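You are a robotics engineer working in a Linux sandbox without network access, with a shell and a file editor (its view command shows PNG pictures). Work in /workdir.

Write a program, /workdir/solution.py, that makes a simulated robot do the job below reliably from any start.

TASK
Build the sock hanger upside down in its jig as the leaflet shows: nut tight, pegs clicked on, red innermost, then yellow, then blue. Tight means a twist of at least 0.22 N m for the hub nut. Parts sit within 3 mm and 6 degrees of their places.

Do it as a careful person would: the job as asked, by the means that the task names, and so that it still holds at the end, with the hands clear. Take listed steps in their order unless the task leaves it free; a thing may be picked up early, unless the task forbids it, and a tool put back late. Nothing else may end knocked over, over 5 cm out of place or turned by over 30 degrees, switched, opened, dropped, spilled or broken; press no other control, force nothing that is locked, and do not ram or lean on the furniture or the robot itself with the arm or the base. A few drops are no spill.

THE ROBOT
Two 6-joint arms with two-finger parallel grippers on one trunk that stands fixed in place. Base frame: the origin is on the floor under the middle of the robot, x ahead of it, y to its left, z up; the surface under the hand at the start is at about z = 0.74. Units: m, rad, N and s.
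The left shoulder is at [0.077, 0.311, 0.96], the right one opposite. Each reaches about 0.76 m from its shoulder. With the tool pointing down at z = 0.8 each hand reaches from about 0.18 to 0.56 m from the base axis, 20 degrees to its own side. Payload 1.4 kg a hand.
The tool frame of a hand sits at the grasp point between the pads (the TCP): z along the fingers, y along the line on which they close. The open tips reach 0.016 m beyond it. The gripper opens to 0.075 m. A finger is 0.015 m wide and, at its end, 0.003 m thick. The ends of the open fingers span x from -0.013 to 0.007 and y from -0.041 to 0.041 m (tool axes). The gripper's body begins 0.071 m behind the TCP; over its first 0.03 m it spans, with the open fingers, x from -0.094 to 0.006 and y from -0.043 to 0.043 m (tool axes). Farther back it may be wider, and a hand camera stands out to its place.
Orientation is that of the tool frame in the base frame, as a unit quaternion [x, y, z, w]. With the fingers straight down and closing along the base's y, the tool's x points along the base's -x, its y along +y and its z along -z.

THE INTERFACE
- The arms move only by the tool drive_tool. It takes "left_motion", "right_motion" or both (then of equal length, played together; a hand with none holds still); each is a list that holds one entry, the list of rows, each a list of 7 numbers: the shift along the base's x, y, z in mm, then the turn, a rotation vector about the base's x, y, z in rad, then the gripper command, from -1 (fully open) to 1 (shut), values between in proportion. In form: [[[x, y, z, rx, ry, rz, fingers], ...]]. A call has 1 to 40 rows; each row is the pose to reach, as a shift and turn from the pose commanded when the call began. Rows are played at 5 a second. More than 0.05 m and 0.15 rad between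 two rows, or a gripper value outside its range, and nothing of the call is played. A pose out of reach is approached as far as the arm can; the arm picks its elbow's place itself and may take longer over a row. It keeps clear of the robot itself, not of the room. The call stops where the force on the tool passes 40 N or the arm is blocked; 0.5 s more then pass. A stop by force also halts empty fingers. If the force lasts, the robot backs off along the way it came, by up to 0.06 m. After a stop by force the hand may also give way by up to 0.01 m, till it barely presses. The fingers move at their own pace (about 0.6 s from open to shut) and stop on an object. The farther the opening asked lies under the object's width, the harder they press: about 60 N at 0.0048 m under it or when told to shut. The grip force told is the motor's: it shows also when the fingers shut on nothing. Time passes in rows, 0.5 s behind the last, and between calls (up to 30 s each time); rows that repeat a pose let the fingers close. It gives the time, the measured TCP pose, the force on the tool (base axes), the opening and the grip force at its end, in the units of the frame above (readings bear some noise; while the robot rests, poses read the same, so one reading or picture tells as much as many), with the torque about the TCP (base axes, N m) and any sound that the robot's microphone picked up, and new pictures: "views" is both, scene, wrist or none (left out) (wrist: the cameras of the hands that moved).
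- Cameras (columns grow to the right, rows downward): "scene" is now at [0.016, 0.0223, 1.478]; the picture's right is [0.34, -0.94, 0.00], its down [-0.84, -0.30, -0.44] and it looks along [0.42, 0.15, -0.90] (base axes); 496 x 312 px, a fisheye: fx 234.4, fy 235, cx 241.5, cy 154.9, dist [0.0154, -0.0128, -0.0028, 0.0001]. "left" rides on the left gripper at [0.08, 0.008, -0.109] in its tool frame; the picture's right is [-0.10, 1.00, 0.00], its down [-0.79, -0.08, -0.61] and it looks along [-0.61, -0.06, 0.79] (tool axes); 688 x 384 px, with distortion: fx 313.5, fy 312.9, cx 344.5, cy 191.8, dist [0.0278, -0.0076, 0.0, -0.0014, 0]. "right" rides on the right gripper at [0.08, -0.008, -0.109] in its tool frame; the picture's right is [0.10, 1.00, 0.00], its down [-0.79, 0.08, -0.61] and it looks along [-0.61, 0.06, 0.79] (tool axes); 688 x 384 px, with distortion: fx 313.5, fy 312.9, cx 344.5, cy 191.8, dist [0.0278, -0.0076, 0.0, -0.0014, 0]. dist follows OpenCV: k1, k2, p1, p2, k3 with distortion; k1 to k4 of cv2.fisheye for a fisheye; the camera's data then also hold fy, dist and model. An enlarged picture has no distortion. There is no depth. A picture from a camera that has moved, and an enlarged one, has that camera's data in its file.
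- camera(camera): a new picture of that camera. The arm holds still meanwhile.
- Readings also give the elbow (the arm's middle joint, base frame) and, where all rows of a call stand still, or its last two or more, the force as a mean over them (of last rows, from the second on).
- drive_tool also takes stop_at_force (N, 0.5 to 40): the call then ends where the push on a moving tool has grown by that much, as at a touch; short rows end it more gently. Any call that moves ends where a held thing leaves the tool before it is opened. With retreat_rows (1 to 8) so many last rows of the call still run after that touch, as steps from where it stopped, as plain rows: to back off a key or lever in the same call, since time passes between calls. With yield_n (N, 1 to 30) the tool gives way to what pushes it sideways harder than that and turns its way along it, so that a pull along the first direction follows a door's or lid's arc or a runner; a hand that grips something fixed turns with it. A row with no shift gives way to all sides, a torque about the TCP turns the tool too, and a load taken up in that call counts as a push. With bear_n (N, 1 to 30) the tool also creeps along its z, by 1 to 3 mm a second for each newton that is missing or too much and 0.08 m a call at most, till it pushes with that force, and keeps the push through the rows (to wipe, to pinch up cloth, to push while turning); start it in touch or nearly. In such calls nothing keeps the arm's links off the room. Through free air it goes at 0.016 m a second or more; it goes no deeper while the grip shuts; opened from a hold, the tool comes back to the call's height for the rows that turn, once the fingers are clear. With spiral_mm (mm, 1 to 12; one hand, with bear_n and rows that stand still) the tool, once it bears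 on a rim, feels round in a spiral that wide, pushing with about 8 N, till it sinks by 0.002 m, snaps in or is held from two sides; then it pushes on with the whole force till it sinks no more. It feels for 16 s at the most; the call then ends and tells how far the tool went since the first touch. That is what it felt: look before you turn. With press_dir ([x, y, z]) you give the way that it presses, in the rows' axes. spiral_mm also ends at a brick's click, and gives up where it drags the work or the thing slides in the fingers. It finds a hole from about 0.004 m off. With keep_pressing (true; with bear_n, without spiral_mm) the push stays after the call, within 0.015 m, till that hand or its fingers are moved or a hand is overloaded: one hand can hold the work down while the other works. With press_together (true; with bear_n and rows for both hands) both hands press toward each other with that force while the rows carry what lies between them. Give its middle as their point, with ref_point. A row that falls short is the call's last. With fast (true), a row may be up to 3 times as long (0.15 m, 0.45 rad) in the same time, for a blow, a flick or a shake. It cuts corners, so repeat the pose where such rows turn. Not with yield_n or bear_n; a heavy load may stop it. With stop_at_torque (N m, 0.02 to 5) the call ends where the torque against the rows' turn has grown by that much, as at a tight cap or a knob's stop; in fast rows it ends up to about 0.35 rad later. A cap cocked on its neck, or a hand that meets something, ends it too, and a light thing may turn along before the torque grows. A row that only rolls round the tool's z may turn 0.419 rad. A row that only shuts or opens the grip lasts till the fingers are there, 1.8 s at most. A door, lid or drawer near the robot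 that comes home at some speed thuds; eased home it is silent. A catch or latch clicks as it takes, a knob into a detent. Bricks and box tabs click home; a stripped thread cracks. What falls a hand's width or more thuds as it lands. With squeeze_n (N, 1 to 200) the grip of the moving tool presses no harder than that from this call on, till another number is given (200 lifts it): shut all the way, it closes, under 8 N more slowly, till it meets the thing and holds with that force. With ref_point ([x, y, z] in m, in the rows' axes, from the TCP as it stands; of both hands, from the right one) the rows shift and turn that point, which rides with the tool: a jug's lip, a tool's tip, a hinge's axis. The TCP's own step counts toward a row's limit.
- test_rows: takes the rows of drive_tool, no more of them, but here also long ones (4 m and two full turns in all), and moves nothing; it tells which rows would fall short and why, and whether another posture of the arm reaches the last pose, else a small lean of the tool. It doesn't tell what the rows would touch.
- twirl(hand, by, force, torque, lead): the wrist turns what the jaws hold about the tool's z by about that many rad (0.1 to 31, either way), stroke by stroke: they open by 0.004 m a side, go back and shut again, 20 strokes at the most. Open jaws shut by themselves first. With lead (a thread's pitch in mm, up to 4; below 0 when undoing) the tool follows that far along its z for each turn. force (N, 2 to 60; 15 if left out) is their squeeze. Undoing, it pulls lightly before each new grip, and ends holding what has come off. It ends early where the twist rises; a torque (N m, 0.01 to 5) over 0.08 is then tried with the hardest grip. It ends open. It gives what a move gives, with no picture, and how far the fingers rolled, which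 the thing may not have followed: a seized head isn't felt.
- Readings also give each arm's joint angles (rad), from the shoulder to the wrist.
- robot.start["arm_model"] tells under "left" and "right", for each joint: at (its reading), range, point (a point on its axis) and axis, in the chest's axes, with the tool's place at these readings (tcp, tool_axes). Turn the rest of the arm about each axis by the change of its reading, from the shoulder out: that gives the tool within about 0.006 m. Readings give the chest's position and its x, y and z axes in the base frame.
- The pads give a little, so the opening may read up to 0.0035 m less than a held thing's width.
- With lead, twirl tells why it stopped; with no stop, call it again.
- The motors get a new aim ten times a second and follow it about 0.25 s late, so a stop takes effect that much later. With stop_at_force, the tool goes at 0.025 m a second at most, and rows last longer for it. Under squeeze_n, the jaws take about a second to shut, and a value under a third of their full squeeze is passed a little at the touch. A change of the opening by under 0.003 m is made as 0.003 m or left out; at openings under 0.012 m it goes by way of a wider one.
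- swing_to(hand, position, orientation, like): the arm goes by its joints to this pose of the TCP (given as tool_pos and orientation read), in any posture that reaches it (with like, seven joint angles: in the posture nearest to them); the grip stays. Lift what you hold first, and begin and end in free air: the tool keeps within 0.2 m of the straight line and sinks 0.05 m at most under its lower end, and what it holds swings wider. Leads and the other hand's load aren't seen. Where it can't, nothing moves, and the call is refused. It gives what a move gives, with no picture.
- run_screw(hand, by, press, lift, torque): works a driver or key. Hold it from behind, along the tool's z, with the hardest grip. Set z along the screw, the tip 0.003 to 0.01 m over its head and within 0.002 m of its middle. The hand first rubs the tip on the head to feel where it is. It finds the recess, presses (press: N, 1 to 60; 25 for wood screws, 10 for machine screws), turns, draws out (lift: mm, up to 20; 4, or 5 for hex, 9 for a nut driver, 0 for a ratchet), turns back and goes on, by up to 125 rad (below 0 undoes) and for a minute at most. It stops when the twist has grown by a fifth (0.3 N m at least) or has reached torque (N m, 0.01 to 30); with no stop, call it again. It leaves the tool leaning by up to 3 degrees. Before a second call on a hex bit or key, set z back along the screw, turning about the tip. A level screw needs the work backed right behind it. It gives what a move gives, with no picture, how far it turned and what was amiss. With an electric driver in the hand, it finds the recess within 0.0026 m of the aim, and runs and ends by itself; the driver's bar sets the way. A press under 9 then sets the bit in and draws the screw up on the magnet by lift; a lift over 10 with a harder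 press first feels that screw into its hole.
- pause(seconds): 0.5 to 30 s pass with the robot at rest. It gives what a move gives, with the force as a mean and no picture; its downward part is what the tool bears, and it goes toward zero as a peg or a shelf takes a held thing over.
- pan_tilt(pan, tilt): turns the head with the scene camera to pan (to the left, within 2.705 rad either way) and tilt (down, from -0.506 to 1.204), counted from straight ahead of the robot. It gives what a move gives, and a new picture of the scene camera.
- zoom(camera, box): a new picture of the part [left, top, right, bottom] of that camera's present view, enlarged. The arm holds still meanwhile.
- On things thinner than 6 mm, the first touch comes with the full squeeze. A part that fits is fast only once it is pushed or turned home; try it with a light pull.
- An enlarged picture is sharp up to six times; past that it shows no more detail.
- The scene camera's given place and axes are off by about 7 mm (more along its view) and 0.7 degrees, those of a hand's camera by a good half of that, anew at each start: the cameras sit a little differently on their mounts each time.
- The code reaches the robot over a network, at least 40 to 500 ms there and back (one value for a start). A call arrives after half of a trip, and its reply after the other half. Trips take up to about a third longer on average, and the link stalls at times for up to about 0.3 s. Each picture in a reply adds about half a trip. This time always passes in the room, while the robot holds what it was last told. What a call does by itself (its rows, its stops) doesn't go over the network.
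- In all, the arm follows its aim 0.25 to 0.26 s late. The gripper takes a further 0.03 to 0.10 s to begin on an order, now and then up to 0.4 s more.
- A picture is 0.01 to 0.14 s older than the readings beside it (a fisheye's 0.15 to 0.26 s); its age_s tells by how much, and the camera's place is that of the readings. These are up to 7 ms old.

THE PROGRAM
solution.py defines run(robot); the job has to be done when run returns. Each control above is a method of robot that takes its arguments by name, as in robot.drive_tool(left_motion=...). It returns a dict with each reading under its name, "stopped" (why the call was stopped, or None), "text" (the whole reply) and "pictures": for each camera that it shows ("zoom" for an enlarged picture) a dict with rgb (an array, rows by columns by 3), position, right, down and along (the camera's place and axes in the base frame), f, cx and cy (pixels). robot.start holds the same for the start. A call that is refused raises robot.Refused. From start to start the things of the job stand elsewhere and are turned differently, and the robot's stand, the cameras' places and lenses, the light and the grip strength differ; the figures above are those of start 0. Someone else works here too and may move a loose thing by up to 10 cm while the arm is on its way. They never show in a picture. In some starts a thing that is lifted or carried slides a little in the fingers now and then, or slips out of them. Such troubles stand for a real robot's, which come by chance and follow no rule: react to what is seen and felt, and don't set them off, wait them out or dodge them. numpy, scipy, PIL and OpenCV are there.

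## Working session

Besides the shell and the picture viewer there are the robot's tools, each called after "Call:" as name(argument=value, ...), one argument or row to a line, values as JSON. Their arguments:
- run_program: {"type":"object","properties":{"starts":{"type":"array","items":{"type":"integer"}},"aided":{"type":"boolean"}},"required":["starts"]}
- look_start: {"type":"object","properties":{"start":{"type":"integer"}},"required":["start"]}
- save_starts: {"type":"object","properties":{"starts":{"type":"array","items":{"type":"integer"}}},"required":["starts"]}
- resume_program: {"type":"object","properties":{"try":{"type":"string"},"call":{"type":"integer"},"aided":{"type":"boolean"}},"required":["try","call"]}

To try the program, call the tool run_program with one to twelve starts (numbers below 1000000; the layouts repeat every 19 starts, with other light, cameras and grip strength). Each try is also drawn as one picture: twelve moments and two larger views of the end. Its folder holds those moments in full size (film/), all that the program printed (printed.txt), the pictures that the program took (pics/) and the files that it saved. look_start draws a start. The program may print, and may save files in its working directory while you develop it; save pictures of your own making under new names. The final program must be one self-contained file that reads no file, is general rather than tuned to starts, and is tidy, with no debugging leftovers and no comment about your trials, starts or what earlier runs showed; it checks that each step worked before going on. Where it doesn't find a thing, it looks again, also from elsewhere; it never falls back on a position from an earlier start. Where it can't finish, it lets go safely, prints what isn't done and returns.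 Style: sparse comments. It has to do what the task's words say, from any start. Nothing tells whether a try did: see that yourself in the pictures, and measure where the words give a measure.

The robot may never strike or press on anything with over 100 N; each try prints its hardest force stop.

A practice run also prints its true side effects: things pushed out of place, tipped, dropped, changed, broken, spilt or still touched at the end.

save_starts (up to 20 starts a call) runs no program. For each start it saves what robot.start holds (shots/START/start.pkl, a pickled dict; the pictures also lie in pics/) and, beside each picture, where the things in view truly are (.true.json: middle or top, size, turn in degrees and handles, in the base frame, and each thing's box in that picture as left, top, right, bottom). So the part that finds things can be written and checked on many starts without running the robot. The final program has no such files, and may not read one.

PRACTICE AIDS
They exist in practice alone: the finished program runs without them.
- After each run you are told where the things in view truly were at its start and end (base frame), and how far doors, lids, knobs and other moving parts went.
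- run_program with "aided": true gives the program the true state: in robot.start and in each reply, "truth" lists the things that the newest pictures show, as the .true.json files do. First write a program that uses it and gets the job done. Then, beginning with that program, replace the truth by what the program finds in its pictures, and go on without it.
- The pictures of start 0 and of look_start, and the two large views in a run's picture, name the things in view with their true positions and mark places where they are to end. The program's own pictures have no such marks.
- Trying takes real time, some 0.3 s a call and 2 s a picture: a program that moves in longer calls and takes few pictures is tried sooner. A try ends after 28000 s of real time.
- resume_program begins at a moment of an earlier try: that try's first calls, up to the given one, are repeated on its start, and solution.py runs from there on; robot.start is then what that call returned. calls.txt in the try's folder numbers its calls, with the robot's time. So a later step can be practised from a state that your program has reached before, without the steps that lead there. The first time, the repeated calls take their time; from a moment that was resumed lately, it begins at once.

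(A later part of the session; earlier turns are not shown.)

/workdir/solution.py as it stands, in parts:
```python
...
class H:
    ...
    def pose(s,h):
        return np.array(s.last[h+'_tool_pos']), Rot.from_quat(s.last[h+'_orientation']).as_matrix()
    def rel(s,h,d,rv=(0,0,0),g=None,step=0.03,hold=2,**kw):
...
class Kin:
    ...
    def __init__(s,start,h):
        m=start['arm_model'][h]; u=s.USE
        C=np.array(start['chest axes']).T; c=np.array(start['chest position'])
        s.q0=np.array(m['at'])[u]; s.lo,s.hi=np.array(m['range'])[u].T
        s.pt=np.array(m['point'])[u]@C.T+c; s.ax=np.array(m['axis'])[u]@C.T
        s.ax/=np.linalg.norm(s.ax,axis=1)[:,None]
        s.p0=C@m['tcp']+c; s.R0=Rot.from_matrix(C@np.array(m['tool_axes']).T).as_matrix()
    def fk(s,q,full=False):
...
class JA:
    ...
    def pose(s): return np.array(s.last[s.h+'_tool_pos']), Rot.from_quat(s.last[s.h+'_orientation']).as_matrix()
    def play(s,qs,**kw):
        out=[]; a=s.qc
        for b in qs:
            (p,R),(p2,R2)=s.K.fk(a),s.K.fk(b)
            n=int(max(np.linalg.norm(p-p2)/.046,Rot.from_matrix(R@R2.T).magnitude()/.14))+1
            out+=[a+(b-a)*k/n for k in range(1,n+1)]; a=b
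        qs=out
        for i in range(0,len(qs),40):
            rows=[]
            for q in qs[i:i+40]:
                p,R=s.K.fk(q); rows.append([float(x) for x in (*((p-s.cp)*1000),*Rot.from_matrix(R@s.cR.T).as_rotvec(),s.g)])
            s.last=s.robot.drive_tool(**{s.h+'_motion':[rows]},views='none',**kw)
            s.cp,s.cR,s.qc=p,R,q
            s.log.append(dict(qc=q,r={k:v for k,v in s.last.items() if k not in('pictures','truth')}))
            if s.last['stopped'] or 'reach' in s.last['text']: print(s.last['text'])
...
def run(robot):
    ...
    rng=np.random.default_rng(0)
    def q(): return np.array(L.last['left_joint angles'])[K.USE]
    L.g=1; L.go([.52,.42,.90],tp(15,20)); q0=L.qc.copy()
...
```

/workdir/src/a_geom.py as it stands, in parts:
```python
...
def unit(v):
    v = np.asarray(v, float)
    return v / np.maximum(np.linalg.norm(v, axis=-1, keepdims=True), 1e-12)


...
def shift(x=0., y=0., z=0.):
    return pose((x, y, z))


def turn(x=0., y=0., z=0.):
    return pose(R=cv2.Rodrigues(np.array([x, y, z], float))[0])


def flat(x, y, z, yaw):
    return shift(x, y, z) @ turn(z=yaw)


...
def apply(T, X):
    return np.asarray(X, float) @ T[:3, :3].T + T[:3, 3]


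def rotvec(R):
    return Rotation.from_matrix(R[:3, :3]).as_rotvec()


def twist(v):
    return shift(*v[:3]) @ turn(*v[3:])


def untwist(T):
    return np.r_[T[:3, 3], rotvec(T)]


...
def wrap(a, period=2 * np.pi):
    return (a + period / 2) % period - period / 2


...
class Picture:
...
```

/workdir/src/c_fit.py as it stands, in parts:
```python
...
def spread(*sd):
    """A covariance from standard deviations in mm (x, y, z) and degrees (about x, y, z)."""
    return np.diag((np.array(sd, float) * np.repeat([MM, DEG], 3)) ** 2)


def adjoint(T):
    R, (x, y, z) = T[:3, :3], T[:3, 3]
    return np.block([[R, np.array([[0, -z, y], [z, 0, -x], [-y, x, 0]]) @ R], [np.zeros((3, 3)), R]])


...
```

```bash
cd /workdir
cat > src/d_hand.py <<'EOF'


# ---------------------------------------------------------------- an arm with its hand and camera

JOINTS = [0, 1, 3, 4, 5, 6]
STIFFNESS = np.array([80., 80., 80., 10., 10., 10.])
SUBSETS = [np.array([k >> j & 1 for j in range(6)], bool) for k in range(64)]
FULL_OPEN = 0.075


class Trouble(Exception):
    pass


class Chain:
    """The arm's geometry as its motors read it."""

    def __init__(self, start, side):
        m = start['arm_model'][side]
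        chest = pose(start['chest position'], Rotation.from_matrix(np.array(start['chest axes']).T).as_matrix())
        self.at = np.array(m['at'])[JOINTS]
        self.low, self.high = np.array(m['range'])[JOINTS].T
        self.points = apply(chest, np.array(m['point'])[JOINTS])
        self.axes = unit(np.array(m['axis'])[JOINTS] @ chest[:3, :3].T)
        self.tool = chest @ pose(m['tcp'], Rotation.from_matrix(np.array(m['tool_axes']).T).as_matrix())

    def forward(self, q):
        """The tool's pose, and each joint's point and axis."""
        R, t = np.eye(3), np.zeros(3)
        points, axes = np.empty((6, 3)), np.empty((6, 3))
        for k, (p, a) in enumerate(zip(self.points, self.axes)):
            points[k], axes[k] = R @ p + t, R @ a
            R = R @ cv2.Rodrigues(a * (q[k] - self.at[k]))[0]
            t = points[k] - R @ p
        return pose(t, R) @ self.tool, points, axes

    def jacobian(self, q, point=None):
        T, points, axes = self.forward(q)
        return T, np.vstack([np.cross(axes, (T[:3, 3] if point is None else point) - points).T, axes.T])

    def inverse(self, goal, seed=None):
        if seed is None:
            away, now = goal[:3, 3] - 0.17 * goal[:3, 2] - self.points[0], np.cross(self.axes[1], UP)
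            swing = wrap(np.arctan2(away[1], away[0]) - np.arctan2(now[1], now[0]))
            seed = np.array([self.at[0] + swing * self.axes[0, 2], 0.6, 1.2, 0.9, np.pi / 2, 0])
            T, _, axes = self.forward(seed)
            seed[5] = np.arctan2(np.cross(T[:3, 1], goal[:3, 1]) @ axes[5], T[:3, 1] @ goal[:3, 1])
        q, scale = np.array(seed, float), np.repeat([1, 0.2], 3)
        for _ in range(25):
            T, J = self.jacobian(q)
            miss = scale * np.r_[goal[:3, 3] - T[:3, 3], cv2.Rodrigues(goal[:3, :3] @ T[:3, :3].T)[0][:, 0]]
            if np.abs(miss).max() < 2e-5:
                q[5] = wrap(q[5])
                return q
            J = J * scale[:, None]
            step = np.linalg.solve(J.T @ J + 1e-6 * np.eye(6), J.T @ miss)
            q += step * min(1, 0.5 / np.abs(step).max())
        return None

    def slack(self, q):
        """How far the joints are from their ends, and the arm from full stretch."""
        return min((q - self.low).min(), (self.high - q).min(), q[2] - 0.33)


class Hand:
    # The calibration: joint offsets, their local changes, play, sag, the camera's mount and the base.
    OFFSET, LOCAL, PLAY, SAG, MOUNT, BASE = (slice(k, k + 6) for k in range(0, 36, 6))
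    LOCAL_SD = 0.002

    def __init__(self, robot, side):
        self.robot, self.side = robot, side
        self.chain = Chain(robot.start, side)
        self.q = self.chain.at.copy()
        self.read(robot.start)
        self.aim = self.q.copy()
        self.grip, self.held = -1.0, None
        self.told_lens = inv(self.reading) @ Picture(robot.start['pictures'][side]).told
        self.lens = self.told_lens
        self.x = np.zeros(36)
        self.x[self.PLAY] = 0.002
        self.P = np.diag(np.r_[0.012, 0.015, 0.015, 0.045, 0.04, 0.04, [self.LOCAL_SD] * 6, [0.002] * 6, [0.04] * 6,
                               [0.001] * 3, [0.008] * 3, 0.01, 0.01, 0.004, 0.004, 0.004, 0.012] ** 2)
        self.side_of_play = np.zeros(6)
        self.lead = np.array([[7, 24, 14, 16, 14, 13], [-7, -23, -21, -15, -14, -14]]) * 1e-3

    def read(self, reply):
        side = self.side
        self.reply = reply
        self.reading = pose(reply[side + '_tool_pos'], Rotation.from_quat(reply[side + '_orientation']).as_matrix())
        self.opening = reply[side + '_opening']
        self.force = np.array(reply[side + '_force'])
        q = np.array(reply[side + '_joint angles'])[JOINTS]
        T, J = self.chain.jacobian(q)
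        miss = np.r_[self.reading[:3, 3] - T[:3, 3], rotvec(self.reading @ inv(T))]
        weight = np.repeat([30., 0.7], 3)
        self.before, self.q = self.q, q + np.linalg.solve((J.T * weight) @ J + np.eye(6), (J.T * weight) @ miss)

    def take(self, reply):
        self.read(reply)
        moved = self.q - self.before
        self.side_of_play = np.clip(self.side_of_play - moved / 0.003, -1, 1)
        keep = np.ones(36)
        keep[self.LOCAL] = np.exp(-np.abs(moved) / 0.1 - np.abs(moved).max() / 0.5 - 0.02)
        self.x *= keep
        self.P = self.P * np.outer(keep, keep) + np.diag((1 - keep ** 2) * self.LOCAL_SD ** 2)

    def moments(self, q):
        T, points, axes = self.chain.forward(q)
        return (np.cross(apply(T, [-0.04, 0, -0.09]) - points, -UP) * axes).sum(1)

    def bent(self, q):
        x = self.x
        return x[self.OFFSET] + x[self.LOCAL] + x[self.PLAY] * self.side_of_play + x[self.SAG] * self.moments(q)

    def flange(self):
        return self.lens @ twist(self.x[self.MOUNT]) @ inv(self.lens)

    def tool(self, q=None):
        """Where the fingers truly are."""
        q = self.q if q is None else q
        return twist(self.x[self.BASE]) @ self.chain.forward(q + self.bent(q))[0] @ self.flange()

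    def solve(self, goal, seed=None, slack=0.04):
        q = self.chain.inverse(inv(twist(self.x[self.BASE])) @ goal @ inv(self.flange()), seed)
        if q is None:
            return None
        q = q - self.bent(q - self.bent(q))
        return q if self.chain.slack(q) >= slack else None

    def camera(self):
        """The camera's pose, and its derivatives by the calibration."""
        T = self.tool() @ self.lens
        _, points, axes = self.chain.forward(self.q + self.bent(self.q))
        into = adjoint(inv(T))
        J = into @ np.vstack([np.cross(points, axes).T, axes.T])
        return T, np.hstack([J, J, J * self.side_of_play, J * self.moments(self.q), np.eye(6), into])

    def camera_spread(self):
        H = self.camera()[1]
        return H @ self.P @ H.T + spread(0.1, 0.1, 0.1, 0.02, 0.02, 0.02)

    def learn(self, seen, cov):
        """Takes over a camera pose that was fitted with camera_spread() as its prior."""
        prior = self.camera_spread()
        gain = self.P @ self.camera()[1].T @ np.linalg.inv(prior)
        for _ in range(3):
            self.x += gain @ untwist(inv(self.camera()[0]) @ seen)
        self.P -= gain @ (prior - cov) @ gain.T
        self.P = (self.P + self.P.T) / 2

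    def parts(self, opening=None):
        half = (self.opening if opening is None else opening) / 2
        return [(FINGERS[s], shift(y=s * half)) for s in (1, -1)] + [(PALM, np.eye(4))]

    def picture(self, around=None, zoom=1.0):
        """The whole view, or an enlargement around a point of the camera's frame."""
        if around is None:
            return Picture(self.robot.camera(camera=self.side)['pictures'][self.side])
        data = self.robot.start['pictures'][self.side]
        size = np.array(data['rgb'].shape[1::-1])
        half = size / 2 / zoom
        centre = np.clip(around[:2] / around[2] * data['f'] + [data['cx'], data['cy']], half, size - half)
        corners = [int(v) for v in (*np.ceil(centre - half), *(centre + half))]
        return Picture(self.robot.zoom(camera=self.side, box=corners)['pictures']['zoom'])

    # ------------------------------------------------------------ moving

    def play(self, aims, **options):
        """Plays joint aims as rows; returns why the robot stopped, or None."""
        steps, last, T0 = [], self.aim, self.chain.forward(self.aim)[0]
        for q in aims:
            q = np.clip(q, self.chain.low + 0.004, self.chain.high - 0.004)
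            T = self.chain.forward(q)[0]
            n = 1 + int(max(np.linalg.norm(T[:3, 3] - T0[:3, 3]) / 0.044, np.linalg.norm(rotvec(T @ inv(T0))) / 0.135))
            steps += [last + (q - last) * (k + 1) / n for k in range(n)]
            last, T0 = q, T
        for k in range(0, len(steps), 40):
            T0 = self.chain.forward(self.aim)[0]
            poses = [self.chain.forward(q)[0] for q in steps[k:k + 40]]
            rows = [[*((T[:3, 3] - T0[:3, 3]) / MM).tolist(), *rotvec(T @ inv(T0)).tolist(), self.grip] for T in poses]
            reply = self.robot.drive_tool(**{self.side + '_motion': [rows]}, views='none', **options)
            self.take(reply)
            self.aim = steps[k:k + 40][-1]
            if reply['stopped'] or 'out of reach' in reply['text']:
                print('STOP', reply['stopped'], [l for l in reply['text'].split('\n') if 'reach' in l])  # DEBUG
                self.aim = self.q.copy()
                return reply['stopped'] or 'out of reach'
        return None

    def leading(self, way):
        """What to add to an aim so that friction lets the joints arrive: they go the way given, or stay."""
        return np.where(way > 0, self.lead[0], np.where(way < 0, self.lead[1], self.lead.mean(0)))

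    def follow(self, path, pace=0.035, **options):
        """Goes along joint way points, pace metres to a row, slower at both ends."""
        path = np.array([self.q] + list(path))
        length = np.r_[0, np.cumsum(np.linalg.norm(np.diff(path, axis=0) * [.45, .45, .35, .28, .25, .22], axis=1) + 1e-9)]
        n = max(2, int(np.ceil(length[-1] / pace)) + 2)
        speed = np.minimum(np.minimum(np.arange(n) + 1.5, np.arange(n)[::-1] + 1.0), 3)
        at = np.cumsum(speed) / speed.sum() * length[-1]
        qs = np.array([np.interp(at, length, column) for column in path.T]).T
        aims, way, anchor = [], np.zeros(6), self.q.copy()
        for q in qs:
            going = np.abs(q - anchor) > 0.003
            way[going], anchor[going] = np.sign(q - anchor)[going], q[going]
            aims.append(q + self.leading(way))
        stopped = self.play(aims + [aims[-1], qs[-1] + self.leading(0 * way)], **options)
        if not stopped and length[-1] > 0.06:
            sure = np.abs(qs[-1] - qs[-3]) > 0.01
            for j in np.flatnonzero(sure):
                self.lead[int(way[j] < 0), j] += 0.25 * np.clip(qs[-1, j] - self.q[j], -0.008, 0.008)
        return stopped

    def line(self, goal, step=0.01):
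        """Joint way points of a straight move of the tool, or None."""
        start, q, path = self.tool(), self.q, []
        change = untwist(inv(start) @ goal)
        n = 1 + int(max(np.linalg.norm(change[:3]) / step, np.linalg.norm(change[3:]) / 0.1))
        for k in range(n):
            q = self.solve(start @ twist(change * (k + 1) / n), q, slack=-0.01)
            if q is None:
                return None
            path.append(q)
        return path

    def align(self, point, goal, tolerance, tries=14):
        """Brings a frame that rides on the tool to the goal, moving the fewest joints that will do.

        The tolerances are mm along, and degrees about, the goal's axes."""
        scale = 1 / (np.array(tolerance) * np.repeat([MM, DEG], 3))
        scatter = np.array([1.2, 4, 4, 2, 1.5, 1.5]) * 1e-3
        extra = np.zeros((2, 6))
        for attempt in range(tries + 1):
            T = self.tool() @ point
            miss = -untwist(inv(goal) @ T) * scale
            if np.abs(miss).max() < 1 or attempt == tries:
                break
            J = self.chain.jacobian(self.q + self.bent(self.q), apply(inv(twist(self.x[self.BASE])), T[:3, 3]))[1]
            J = np.vstack([goal[:3, :3].T @ J[:3], goal[:3, :3].T @ J[3:]]) * scale[:, None]
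            best = None
            for subset in SUBSETS[1:]:
                A = J[:, subset]
                change = np.linalg.solve(A.T @ A + 100 * np.eye(subset.sum()), A.T @ miss)
                cost = ((miss - A @ change) ** 2).sum() + ((A * scatter[subset]) ** 2).sum() * 0.35
                if best is None or cost < best[0]:
                    best = cost, subset, change
            change = np.zeros(6)
            change[best[1]] = best[2]
            way, down = np.sign(change), (change < 0) * 1
            slack = np.abs(self.x[self.PLAY] * (self.side_of_play + way))
            aim = self.q + change + way * slack
            push = self.leading(way) + way * extra[down, range(6)]
            rest = self.leading(0 * way)
            if self.play([aim + rest + 0.8 * (push - rest), aim + push, aim + push, aim + rest]):
                return False
            short = np.clip((aim - self.q) * way, -0.004, 0.004)
            stuck = best[1] & (np.abs(self.q - self.before) < 0.0006)
            extra[down, range(6)] += np.where(stuck, 0.12 * np.abs(push - rest), 0.5 * short)
            self.trace = getattr(self, 'trace', []) + [(change, self.q - self.before, miss)]  # DEBUG
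        self.nudges = attempt  # DEBUG
        return np.abs(miss).max() < 1.5

    def set_grip(self, opening, **options):
        self.grip = float(np.clip(1 - 2 * opening / FULL_OPEN, -1, 1))
        return self.play([self.aim] * 2, **options)

    def parked(self):
        return np.array([-1.3, 0.09, 1.6, 1.42, np.pi / 2, 0])
EOF
cat > build.py <<'EOF'
import glob,sys,re
src=''.join(open(f).read() for f in sorted(glob.glob('src/[a-y]_*.py')))
if 'final' in sys.argv:
    src=''.join(l for l in src.splitlines(True) if '# DEBUG' not in l)
else:
    src+='\n'+open('src/z_debug.py').read()
    for a in sys.argv[1:]: src+='\n'+open(a).read()
open('solution.py','w').write(src)
EOF
cat > src/z_debug.py <<'EOF'
import pickle
np.set_printoptions(precision=2, suppress=True, linewidth=200)
def mmdeg(v): return np.round(np.array(v)/np.repeat([MM,DEG],3),2)
EOF
mkdir -p t; cat > t/t1.py <<'EOF'
def run(robot):
    H={s:Hand(robot,s) for s in ('left','right')}
    for h in H.values(): h.follow([h.parked()])
    robot.pan_tilt(pan=0.0,tilt=1.05)
    for b in ([60,70,230,240],[160,50,330,220],[260,70,430,240]): robot.zoom(camera='scene',box=b)
    rng=np.random.default_rng(1)
    for s,h in H.items():
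      sg=1 if s=='left' else -1
      N=[]
      for k in range(6):
        G=flat(.46+rng.uniform(-.05,.04),sg*.1,.93,-sg*.4+rng.uniform(-.6,.6))@turn(y=-25*DEG)@turn(y=np.pi)
        point=inv(G)@pose(G[:3,3]-[0,0,.055])
        q=h.solve(G)
        if q is None: continue
        h.follow([q]); goal=G@point
        e0=mmdeg(untwist(inv(goal)@h.tool()@point)); h.trace=[]
        ok=h.align(point,goal,[.35,.35,1.5,.8,.8,1])
        N.append((h.nudges,bool(ok)))
        if k<2:
            print(s,e0,mmdeg(untwist(inv(goal)@h.tool()@point)))
            for c,m,mi in h.trace: print('   ',(c*1000).round(1),(m*1000).round(1))
      print(s,N,h.lead*1000)
      h.follow([h.parked()])
EOF
python3 build.py t/t1.py; python3 -c "
import solution"
```

```text
(no output)
```

Call:
run_program(
  starts=[20,15],
)

```text
start 20: the program ran to its end; ended at 119 s after 56 calls; force stops 0; side effects: none; picture: runs/011_start20/film.png
truly, at the start (base frame, m): hanger hook middle [0.377, 0.252, 0.751], turned -27.0 degrees; hanger hub middle [0.39, -0.325, 0.747], turned -136.0 degrees; hanger arm middle [0.614, 0.409, 0.75], turned -27.0 degrees; hanger arm middle [0.473, -0.437, 0.75], turned -153.0 degrees; hanger arm middle [0.403, 0.532, 0.75], turned -68.0 degrees; hanger arm middle [0.309, -0.433, 0.75], turned 105.0 degrees; hub nut middle [0.3, -0.125, 0.75], turned -139.0 degrees; hanger peg middle [0.541, 0.271, 0.791], turned 33.0 degrees; hanger peg middle [0.524, -0.201, 0.791], turned -13.0 degrees; hanger peg middle [0.49, -0.148, 0.791], turned -13.0 degrees; hanger peg middle [0.589, 0.197, 0.791], turned 33.0 degrees; hanger peg middle [0.471, -0.234, 0.791], turned -13.0 degrees; hanger peg middle [0.528, 0.209, 0.791], turned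 33.0 degrees; hanger peg middle [0.515, -0.244, 0.791], turned -13.0 degrees; hanger peg middle [0.552, 0.172, 0.791], turned 33.0 degrees; hanger peg middle [0.534, -0.158, 0.791], turned -13.0 degrees
truly, at the end (base frame, m): hanger hook middle [0.377, 0.252, 0.751], turned -27.0 degrees; hanger hub middle [0.39, -0.325, 0.747], turned -136.0 degrees; hanger arm middle [0.614, 0.409, 0.75], turned -27.0 degrees; hanger arm middle [0.473, -0.437, 0.75], turned -153.0 degrees; hanger arm middle [0.403, 0.532, 0.75], turned -68.0 degrees; hanger arm middle [0.309, -0.433, 0.75], turned 105.0 degrees; hub nut middle [0.3, -0.125, 0.75], turned -139.0 degrees; hanger peg middle [0.541, 0.271, 0.791], turned 33.0 degrees; hanger peg middle [0.524, -0.201, 0.791], turned -13.0 degrees; hanger peg middle [0.49, -0.148, 0.791], turned -13.0 degrees; hanger peg middle [0.589, 0.197, 0.791], turned 33.0 degrees; hanger peg middle [0.471, -0.234, 0.791], turned -13.0 degrees; hanger peg middle [0.528, 0.209, 0.791], turned 33.0 degrees; hanger peg middle [0.515, -0.244, 0.791], turned -13.0 degrees; hanger peg middle [0.552, 0.172, 0.791], turned 33.0 degrees; hanger peg middle [0.534, -0.158, 0.791], turned -13.0 degrees
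left [-0.69  0.06  1.59 -0.22  0.34 -0.14] [-0.29 -0.25  1.01 -0.18  0.26  0.03]
    [ 0.   4.   0.  -4.   0.  -4.6] [ 0.8 -0.1 -0.2 -8.9  0.4 -6.9]
    [0.  4.2 0.  6.  3.1 5.1] [-0.1  1.9  0.1 11.3 -0.2  9.3]
    [0.  0.  0.  0.  4.  3.7] [ 0.4 -0.2  0.  -0.   2.5  1.2]
left [ 0.16  1.61 -3.92  0.3   0.51 -0.02] [ 0.21 -0.18  0.62 -0.29  0.08 -0.16]
    [ 0.  -9.8  0.   0.  -7.4 -3.7] [-0.5 -0.2  0.7 -0.3 -9.3 -6.9]
    [  0.  -10.3   0.    0.   -2.3   0. ] [ 0.1 -6.  -0.4  0.2 -4.6 -0.1]
    [ 0.  -4.2  0.   0.   2.4  0. ] [ 0.5 -0.6 -0.1  0.5  8.4  1.6]
    [ 0.  -2.7  0.   0.   0.   4.2] [ 0.7 -5.3  0.2 -0.1  0.3  5.5]
left [(3, True), (4, True), (2, True), (3, True), (7, True), (1, True)] [[  7.67  24.67  11.67  16.92  15.75  15.54]
 [ -7.1  -25.48 -23.   -15.86 -15.46 -16.44]]
right [ 2.06 -1.32  2.44  0.12 -0.01 -0.44] [ 0.13  0.1   0.66  0.01  0.42 -0.46]
    [ 5.4  5.2  0.   2.9  0.  -3.4] [ 4.4  4.3 -0.5  6.8  0.7 -3.3]
    [0.  0.  0.  0.  0.  6.9] [-0.2  0.6 -1.   0.8  0.1 12.3]
right [-1.05  0.61 -2.94  0.21  0.56  0.39] [ 0.06  0.03 -0.34  0.27  0.13 -0.44]
    [ 0.  -7.   0.   0.   5.9  3.4] [-0.7  0.1 -0.1 -0.1  1.2  4.2]
    [ 0.  -6.7  0.   0.   4.5  0. ] [-0.2 -2.4 -0.2  0.4  6.2  0.1]
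    [ 0.  -4.2  0.   0.   0.   5.1] [ 1.   0.1 -0.   0.1  1.5  7.8]
    [ 0.  -4.1  0.   0.   0.   0. ] [-0.5 -4.1  0.3 -0.4 -1.1 -0.1]
right [(2, True), (4, True), (3, True), (2, True), (1, True), (4, True)] [[  7.96  22.43  14.05  15.24  15.88  15.94]
 [ -7.32 -25.   -20.05 -16.19 -15.32 -15.02]]

start 15: the program ran to its end; ended at 129 s after 64 calls; force stops 0; side effects: none; picture: runs/011_start15/film.png
truly, at the start (base frame, m): hanger hook middle [0.42, 0.104, 0.751], turned 21.0 degrees; hanger hub middle [0.547, -0.227, 0.747], turned 79.0 degrees; hanger arm middle [0.495, 0.244, 0.75], turned 5.0 degrees; hanger arm middle [0.468, -0.485, 0.75], turned -179.0 degrees; hanger arm middle [0.454, 0.383, 0.75], turned -6.0 degrees; hanger arm middle [0.335, -0.498, 0.75], turned 104.0 degrees; hub nut middle [0.371, -0.324, 0.75], turned 75.0 degrees; hanger peg middle [0.631, 0.173, 0.791], turned -10.0 degrees; hanger peg middle [0.539, -0.367, 0.791], turned 3.0 degrees; hanger peg middle [0.492, -0.325, 0.791], turned 3.0 degrees; hanger peg middle [0.616, 0.086, 0.791], turned -10.0 degrees; hanger peg middle [0.497, -0.413, 0.791], turned 3.0 degrees; hanger peg middle [0.58, 0.137, 0.791], turned -10.0 degrees; hanger peg middle [0.542, -0.411, 0.791], turned 3.0 degrees; hanger peg middle [0.572, 0.094, 0.791], turned -10.0 degrees; hanger peg middle [0.537, -0.323, 0.791], turned 3.0 degrees
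truly, at the end (base frame, m): hanger hook middle [0.42, 0.104, 0.751], turned 21.0 degrees; hanger hub middle [0.547, -0.227, 0.747], turned 79.0 degrees; hanger arm middle [0.495, 0.244, 0.75], turned 5.0 degrees; hanger arm middle [0.468, -0.485, 0.75], turned -179.0 degrees; hanger arm middle [0.454, 0.383, 0.75], turned -6.0 degrees; hanger arm middle [0.335, -0.498, 0.75], turned 104.0 degrees; hub nut middle [0.371, -0.324, 0.75], turned 75.0 degrees; hanger peg middle [0.631, 0.173, 0.791], turned -10.0 degrees; hanger peg middle [0.539, -0.367, 0.791], turned 3.0 degrees; hanger peg middle [0.492, -0.325, 0.791], turned 3.0 degrees; hanger peg middle [0.616, 0.086, 0.791], turned -10.0 degrees; hanger peg middle [0.497, -0.413, 0.791], turned 3.0 degrees; hanger peg middle [0.58, 0.137, 0.791], turned -10.0 degrees; hanger peg middle [0.542, -0.411, 0.791], turned 3.0 degrees; hanger peg middle [0.572, 0.094, 0.791], turned -10.0 degrees; hanger peg middle [0.537, -0.323, 0.791], turned 3.0 degrees
left [ 0.68  0.75  1.28 -0.22  0.22  0.38] [ 0.29  0.04  1.16 -0.34  0.35 -0.12]
    [ 0.   0.   0.   0.  -6.  -6.5] [-0.8 -0.4  1.1 -0.6 -7.6 -8.5]
    [ 0.   0.   0.   0.  -3.2 -3.3] [ 0.5  0.4 -0.1 -0.7 -2.2 -3. ]
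left [ 0.02  0.84 -4.21  0.01  0.52 -0.24] [-0.01 -0.25 -1.33 -0.3   0.28 -0.67]
    [ 0.  -9.6  0.   0.  -5.2 -8.2] [  0.1  -1.    0.    0.1 -10.7 -11.1]
    [ 0.  -8.4  0.   0.   1.9  0. ] [ 0.9 -6.9  0.2  0.1  4.2  2.6]
    [0.  0.  0.  0.  3.2 3.4] [-2.4  0.2  0.  -0.4  6.9  6.9]
    [ 0.   0.   0.   0.  -4.3 -2.2] [ 1.2  0.9 -0.5 -0.3 -9.2 -8.3]
left [(2, True), (4, True), (5, True), (0, True), (5, True), (7, True)] [[  8.32  22.88  11.99  15.93  14.36  14.96]
 [ -8.25 -26.18 -20.52 -16.06 -14.69 -15.56]]
right [-0.77 -1.27  0.13  0.18  0.19 -0.57] [-0.2  -0.15  0.32  0.19 -0.04  0.23]
    [ 0.   0.   0.  -3.8 -6.3 -8.9] [ 1.7  0.5 -0.8 -0.6 -3.6 -7.4]
    [ 0.   0.   0.  -2.3  0.  -3.2] [ 0.9  0.1 -0.1 -0.1  0.  -4.7]
    [ 0.   0.   0.  -1.8  0.  -3.8] [-0.2 -0.1  0.  -0.3  0.5 -3.9]
    [ 0.   0.   0.  -1.6  0.   1. ] [-1.5 -0.5  0.3 -4.5 -0.5  4.9]
    [0.  0.  0.  2.7 0.  1.8] [-0.2 -0.   0.   0.   0.4  3.3]
    [0.  0.  0.  2.7 0.  0. ] [-0.5  0.1  0.2  7.4 -0.2 -0. ]
right [-2.01  0.42 -2.84  0.03  0.88  0.45] [-0.29 -0.31 -1.42 -0.15  0.37  0.38]
    [ 0.  -6.6  0.  -3.2  7.6  4.5] [-0.4 -1.6  0.1 -2.4  7.2  6.6]
    [ 0.  -7.7  0.   0.   0.  -2. ] [ 0.9 -3.8 -0.1 -0.1 -0.  -6.1]
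    [ 0.  -5.3  0.   0.   0.  -3.8] [-0.1 -0.5  0.2 -0.1 -0.3 -2.3]
    [ 0.  -5.   0.   0.   0.  -1.5] [-0.4  0.2  0.3 -1.  -0.2 -3.6]
right [(6, True), (4, True), (3, True), (0, True), (4, True), (4, True)] [[  6.92  24.81  13.98  16.53  15.79  15.11]
 [ -7.6  -25.   -22.59 -14.97 -15.29 -16.82]]
```

```bash
cd /workdir; ls; cat build.py; cat src/a_geom.py; cat src/b_parts.py
```

```text
ana1.pkl
ana1.py
ana2.py
ana3.py
base.py
build.py
dev.py
fitfin.py
fitjig.py
fitjig2.py
fitparts.py
fitpeg.py
jigfit.pkl
jigfit2.pkl
lay.py
mont.py
pics
runs
shots
solution.py
src
start0
t
v
import glob,sys,re
src=''.join(open(f).read() for f in sorted(glob.glob('src/[a-y]_*.py')))
if 'final' in sys.argv:
    src=''.join(l for l in src.splitlines(True) if '# DEBUG' not in l)
else:
    src+='\n'+open('src/z_debug.py').read()
    for a in sys.argv[1:]: src+='\n'+open(a).read()
open('solution.py','w').write(src)
import cv2
import numpy as np
from scipy.linalg import block_diag
from scipy.spatial import ConvexHull
from scipy.spatial.transform import Rotation

MM = 1e-3
DEG = np.pi / 180
UP = np.array([0., 0., 1.])


# ---------------------------------------------------------------- poses

def unit(v):
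    v = np.asarray(v, float)
    return v / np.maximum(np.linalg.norm(v, axis=-1, keepdims=True), 1e-12)


def pose(p=(0, 0, 0), R=None):
    T = np.eye(4)
    T[:3, 3] = p
    if R is not None:
        T[:3, :3] = R
    return T


def shift(x=0., y=0., z=0.):
    return pose((x, y, z))


def turn(x=0., y=0., z=0.):
    return pose(R=cv2.Rodrigues(np.array([x, y, z], float))[0])


def flat(x, y, z, yaw):
    return shift(x, y, z) @ turn(z=yaw)


def inv(T):
    return pose(-T[:3, :3].T @ T[:3, 3], T[:3, :3].T)


def apply(T, X):
    return np.asarray(X, float) @ T[:3, :3].T + T[:3, 3]


def rotvec(R):
    return Rotation.from_matrix(R[:3, :3]).as_rotvec()


def twist(v):
    return shift(*v[:3]) @ turn(*v[3:])


def untwist(T):
    return np.r_[T[:3, 3], rotvec(T)]


def yaw_of(T):
    return np.arctan2(T[1, 0], T[0, 0])


def lean_of(T):
    return np.arccos(np.clip(T[2, 2], -1, 1))


def wrap(a, period=2 * np.pi):
    return (a + period / 2) % period - period / 2


# ---------------------------------------------------------------- shapes (in mm)

def box(x0, x1, y0, y1, z0, z1):
    return np.array([[x, y, z] for x in (x0, x1) for y in (y0, y1) for z in (z0, z1)], float)


def prism(profile, axis, a, b):
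    return np.array([np.insert(np.array(p, float), axis, c) for p in profile for c in (a, b)])


def circle(r, z, x=0., y=0., n=24):
    a = np.arange(n) * 2 * np.pi / n
    return np.c_[x + r * np.cos(a), y + r * np.sin(a), np.full(n, z)]


def lathe(profile, x=0., y=0., n=24):
    return np.vstack([circle(r, z, x, y, n) for r, z in profile])


def spun(points, quarter):
    return apply(turn(z=quarter * np.pi / 2), points)


def hull_edges(points):
    hull = ConvexHull(points)
    planes = hull.equations
    edges = []
    for i, (face, others) in enumerate(zip(hull.simplices, hull.neighbors)):
        for k, j in enumerate(others):
            if j > i and planes[i, :3] @ planes[j, :3] < 0.9995:
                edges.append((*np.delete(face, k), i, j))
    keep = np.unique(np.round(planes / [1, 1, 1, 100], 4), axis=0, return_index=True)[1]
    return planes[keep], [(a, b, planes[i, :3], planes[j, :3]) for a, b, i, j in edges]


class Model:
    """A union of convex solids, with points along its edges; rims are the outlines of holes."""

    def __init__(self, solids, rims=(), step=2.5):
        planes, edges, base = [], [], 0
        for points in solids:
            p, e = hull_edges(points)
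            planes.append(p)
            edges += [(a + base, b + base, m, n, m @ n < 0.85) for a, b, m, n in e]
            base += len(points)
        for points, normal in rims:
            k = len(points)
            edges += [(base + i, base + (i + 1) % k, normal, normal, True) for i in range(k)]
            base += k
        self.solids = [s * MM for s in solids]
        self.corners = np.vstack(list(solids) + [r[0] for r in rims]) * MM
        self.planes = np.vstack(planes) * [1, 1, 1, MM]
        self.first = np.cumsum([0] + [len(p) for p in planes[:-1]])
        a, b, m, n, sharp = (np.array(c) for c in zip(*edges))
        span = self.corners[b] - self.corners[a]
        length = np.linalg.norm(span, axis=1)
        count = np.maximum(1, np.round(length / (step * MM)).astype(int))
        e = np.repeat(np.arange(len(a)), count)
        t = (np.concatenate([np.arange(c) for c in count]) + 0.5) / count[e]
        X = self.corners[a[e]] + t[:, None] * span[e]
        is_rim = np.all(m[e] == n[e], axis=1)
        keep = is_rim | self.creased(X, unit(span[e]), m[e])
        e, t = e[keep], t[keep]
        self.ends = a[e], b[e], t
        self.X, self.tangent = X[keep], unit(span[e])
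        self.m, self.n, self.sharp = m[e], n[e], sharp[e]
        self.length = (length / count)[e]
        self.centre = (self.corners.min(0) + self.corners.max(0)) / 2
        self.radius = np.linalg.norm(self.corners - self.centre, axis=1).max()

    def distance(self, X):
        d = X @ self.planes[:, :3].T + self.planes[:, 3]
        return np.maximum.reduceat(d, self.first, axis=1).min(1)

    def creased(self, X, tangent, normal):
        """False for edges that lie buried, or in the joint between two flush solids."""
        side = np.cross(tangent, normal)
        angles = (np.arange(36) + 0.5) * np.pi / 18
        inside = sum((self.distance(X + 0.25 * MM * (np.cos(a) * normal + np.sin(a) * side)) < 0) * 1
                     for a in angles)
        return (inside != 18) & (inside < 34)

    def hides(self, eye, X, grow=-0.15 * MM):
        """Whether the body lies between the eye and the points (all in its own frame)."""
        d0 = (self.planes[:, :3] @ eye + self.planes[:, 3] - grow).astype(np.float32)
        slope = (X - eye).astype(np.float32) @ self.planes[:, :3].T.astype(np.float32)
        slope[slope == 0] = 1e-12
        t = -d0 / slope
        enter = np.maximum.reduceat(np.where(slope < 0, t, -np.inf), self.first, axis=1)
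        leave = np.minimum.reduceat(np.where(slope > 0, t, np.inf), self.first, axis=1)
        return ((enter < leave) & (enter < 1) & (leave > 0)).any(1)

    def outline(self, eye):
        """Indices of the edge points that may show from the eye."""
        a = np.einsum('ij,ij->i', eye - self.X, self.m) > 0
        b = np.einsum('ij,ij->i', eye - self.X, self.n) > 0
        return np.flatnonzero((a != b) | (a & b & self.sharp))


# ---------------------------------------------------------------- pictures

class Picture:
    def __init__(self, data):
        self.rgb = np.ascontiguousarray(data['rgb'])
        self.h, self.w = self.rgb.shape[:2]
        axes = np.array([data['right'], data['down'], data['along']], float).T
        self.told = pose(data['position'], Rotation.from_matrix(axes).as_matrix())
        self.f = np.array([data['f'], data.get('fy', data['f'])], float)
        self.c = np.array([data['cx'], data['cy']], float)
        self.dist = np.array(data['dist'], float) if 'dist' in data else None
        self.fisheye = data.get('model') == 'fisheye'
        self.soft = cv2.GaussianBlur(self.rgb.astype(np.float32), (0, 0), 0.8)
        self.tone = np.log(self.soft + 25)
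        self.maps = None

    def project(self, X):
        X = np.atleast_2d(X)
        p = X[:, :2] / np.maximum(X[:, 2:], 1e-3)
        if self.dist is not None:
            k, r2 = self.dist, (p ** 2).sum(1, keepdims=True)
            if self.fisheye:
                r = np.sqrt(r2) + 1e-9
                t = np.arctan(r)
                p = p / r * t * (1 + k[0] * t**2 + k[1] * t**4 + k[2] * t**6 + k[3] * t**8)
            else:
                r2 = np.minimum(r2, 3)
                xy = 2 * p[:, :1] * p[:, 1:]
                p = p * (1 + k[0] * r2 + k[1] * r2**2) + xy * k[[2, 3]] + (r2 + 2 * p**2) * k[[3, 2]]
        return p * self.f + self.c

    def rays(self, uv):
        uv = np.array(uv, float).reshape(-1, 1, 2)
        K = np.array([[self.f[0], 0, self.c[0]], [0, self.f[1], self.c[1]], [0, 0, 1]])
        if self.fisheye:
            p = cv2.fisheye.undistortPoints(uv, K, self.dist)
        else:
            p = cv2.undistortPoints(uv, K, self.dist)
        return np.c_[p.reshape(-1, 2), np.ones(len(uv))]

    def holds(self, uv, margin=0):
        return ((uv >= margin) & (uv <= [self.w - 1 - margin, self.h - 1 - margin])).all(-1)

    def sample(self, image, uv):
        uv = uv.astype(np.float32)
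        return cv2.remap(image, uv[..., 0], uv[..., 1], cv2.INTER_LINEAR, borderMode=cv2.BORDER_REPLICATE)

    def contrast(self, uv, normal, reach):
        """The colour step across each edge point, at whole pixels from -reach to reach along its normal."""
        s = np.arange(-reach - 1, reach + 2)[None, :, None]
        along = normal[:, None, ::-1] * [-1, 1]
        line = uv[:, None] + s * normal[:, None]
        value = sum(self.sample(self.soft, line + k * along) for k in (-3, -1.5, 0, 1.5, 3)) / 5
        step = (value[:, 2:] - value[:, :-2]) / 2 / (value.mean((1, 2), keepdims=True) + 25)
        grey = step.mean(2, keepdims=True)
        return np.sqrt(grey[..., 0] ** 2 + 2 * ((step - grey) ** 2).sum(2))

    def nearest_edges(self, uv, normal, reach):
        g = self.contrast(uv, normal, reach)
        s = np.arange(-reach + 1, reach)
        mid = g[:, 1:-1]
        peak = (mid >= g[:, :-2]) & (mid > g[:, 2:])
        merit = peak * mid / (mid + 0.05) * np.exp(-(s / (0.75 * reach)) ** 2)
        k, i = merit.argmax(1), np.arange(len(g))
        a, b, c = g[i, k], g[i, k + 1], g[i, k + 2]
        offset = s[k] + np.clip(0.5 * (a - c) / np.minimum(a - 2 * b + c, -1e-9), -0.5, 0.5)
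        return offset, peak[i, k] * b ** 2 / (b ** 2 + 0.02 ** 2)

    def oriented(self):
        """Edge strength (0 to 1) across each of eight directions."""
        if self.maps is None:
            gx, gy = (cv2.Sobel(self.tone, cv2.CV_32F, *d) / 8 for d in ((1, 0), (0, 1)))
            gx, gy = (np.dstack([g.mean(2), 1.4 * (g - g.mean(2, keepdims=True))]) for g in (gx, gy))
            xx, xy, yy = (gx * gx).sum(2), (gx * gy).sum(2), (gy * gy).sum(2)
            maps = []
            for a in np.arange(8) * np.pi / 8:
                g = np.maximum(0, np.cos(2 * a) * (xx - yy) + 2 * np.sin(2 * a) * xy).astype(np.float32)
                maps.append(g / (xx + yy + 0.025 ** 2))
            self.maps = np.array(maps) ** 2
        return self.maps


# ---------------------------------------------------------------- the parts (in mm, z up from their feet)

def jig_model():
    solids = [box(-177.2, 177.2, -16, 16, 0, 8), box(-16, 16, -177.2, 177.2, 0, 8),
              box(-38.5, 38.5, -30.4, 30.4, 0, 8)]
    for q in (0, 2):
        cheek = prism([(4.2, 8), (30.4, 8), (30.4, 78), (6.5, 78), (4.2, 74.7)], 0, -38.5, 38.5)
        solids += [spun(s, q) for s in (cheek, box(29.2, 38.5, -4.2, 4.2, 8, 74.8), box(-12, 12, 20.4, 30.4, 78, 82.3))]
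    rail = np.array([(8.25, 86.6), (14.25, 86.6), (14.25, 95.3), (10.55, 95.3), (8.25, 91.1)])
    for q in range(4):
        solids.append(spun(box(152.2, 172.2, -14, 14, 8, 86.6), q))
        solids += [spun(prism(rail * [s, 1], 0, 152.2, 172.2), q) for s in (1, -1)]
    return Model(solids, step=3)


def hook_model():
    b = np.arange(12) * np.pi / 6
    rings = [np.c_[(25 + 3.5 * np.cos(b)) * np.sin(t), 3.5 * np.sin(b), -37.5 + (25 + 3.5 * np.cos(b)) * np.cos(t)]
             for t in np.linspace(0.40, 5.22, 14)]
    bend = np.vstack([rings[0], np.c_[np.zeros(12), 3.5 * np.sin(b), -11.5 + 3.5 * np.cos(b)]])
    solids = [box(-14, 14, -14, 14, 0, 5), lathe([(4, 5), (4, 32.7), (3.1, 33.7)], n=16),
              lathe([(3.5, 0), (3.5, -14)], n=16), bend] + [np.vstack(rings[i:i + 2]) for i in range(13)]
    return Model(solids, step=2)


def hub_model():
    def sector(w, z):
        a = np.linspace(np.arcsin(w / 31), np.arccos(w / 31), 7)
        return np.r_[np.c_[31 * np.cos(a), 31 * np.sin(a), np.full(7, z)], [[w, w, z]]]

    solids = [lathe([(31, 0), (31, 4)], n=48), lathe([(8.35, 4), (8.35, 14.5)])]
    for q in range(4):
        solids.append(spun(np.vstack([sector(7.33, 4), sector(7.33, 12.5), sector(8.7, 14.5)]), q))
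        solids.append(spun(lathe([(3, 4), (3, 12.4), (2, 13.5)], 21.4, 0, 12), q))
    return Model(solids, [(circle(4.35, 14.5), UP)], step=2)


def arm_model():
    solids = [box(-80, 80, -7, 7, 0, 12)] + [lathe([(3, 12), (3, 21)], x, 0, 12) for x in STUDS]
    return Model(solids, [(circle(3.6, 12, ARM_HOLE, 0, 16), UP)], step=2)


def nut_model():
    solids = [lathe([(28, 0), (28, 3.6)], n=48), lathe([(15.4, 3.6), (15.4, 20)], n=32)]
    return Model(solids, [(circle(4.05, 20), UP)], step=2)


def peg_model():
    solids = [lathe([(6.85, 0), (6.85, 12.3)], n=16), box(-1.55, 1.55, -2.75, 2.75, 12.3, 44.2)]
    for q in (0, 2):
        solids.append(spun(prism([(9.5, 16.8), (12.3, 16.8), (7.3, 44.2), (1.3, 44.2)], 1, -5.95, 5.95), q))
        solids.append(spun(prism([(0, 44.2), (7.3, 44.2), (6.4, 65.4), (3.9, 74), (0, 69.3)], 1, -5.95, 5.95), q))
    solids.append(lathe([(3.2, -6.3), (3.2, 6.3)], n=12)[:, [0, 2, 1]] + [0, 0, 43.1])
    return Model(solids, step=2)


def finger_model(side):
    levels = [(16, 5.9, -4.7, 0, 2.8), (4.3, 6, -15.2, 0, 4.8), (-11, 6.1, -29, 0.8, 7.5), (-25, 6, -41.6, 1.7, 13.2),
              (-39.7, 6, -56.3, 1.6, 19.4), (-51, 6.2, -89.4, 2.1, 23.8), (-60.4, 3.2, -91.7, 2.5, 25.1)]
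    cuts = [box(back, front, side * inner, side * outer, z, z)[::2] for z, front, back, inner, outer in levels]
    return Model([np.vstack(cuts[k:k + 2]) for k in range(len(cuts) - 1)], step=2)


STUDS = (-17.0, 28.3, 73.6)
ARM_HOLE = -67.0
JIG, HOOK, HUB, ARM, NUT, PEG = jig_model(), hook_model(), hub_model(), arm_model(), nut_model(), peg_model()
RACK = Model([box(-41.8, 41.8, -65.8, 65.8, 0, 14)], step=3)
RACK_PLACES = [shift(x * 22.5 * MM, y * 44 * MM, 14 * MM) for x in (-1, 1) for y in (-1, 0, 1)]
FINGERS = {1: finger_model(1), -1: finger_model(-1)}
PALM = Model([box(-94, 7, -45, 45, -85, -60), lathe([(31, -85), (31, -175)], -44, 0, 12),
              box(-94, -70, -20, 20, -103, -85)], step=8)
```

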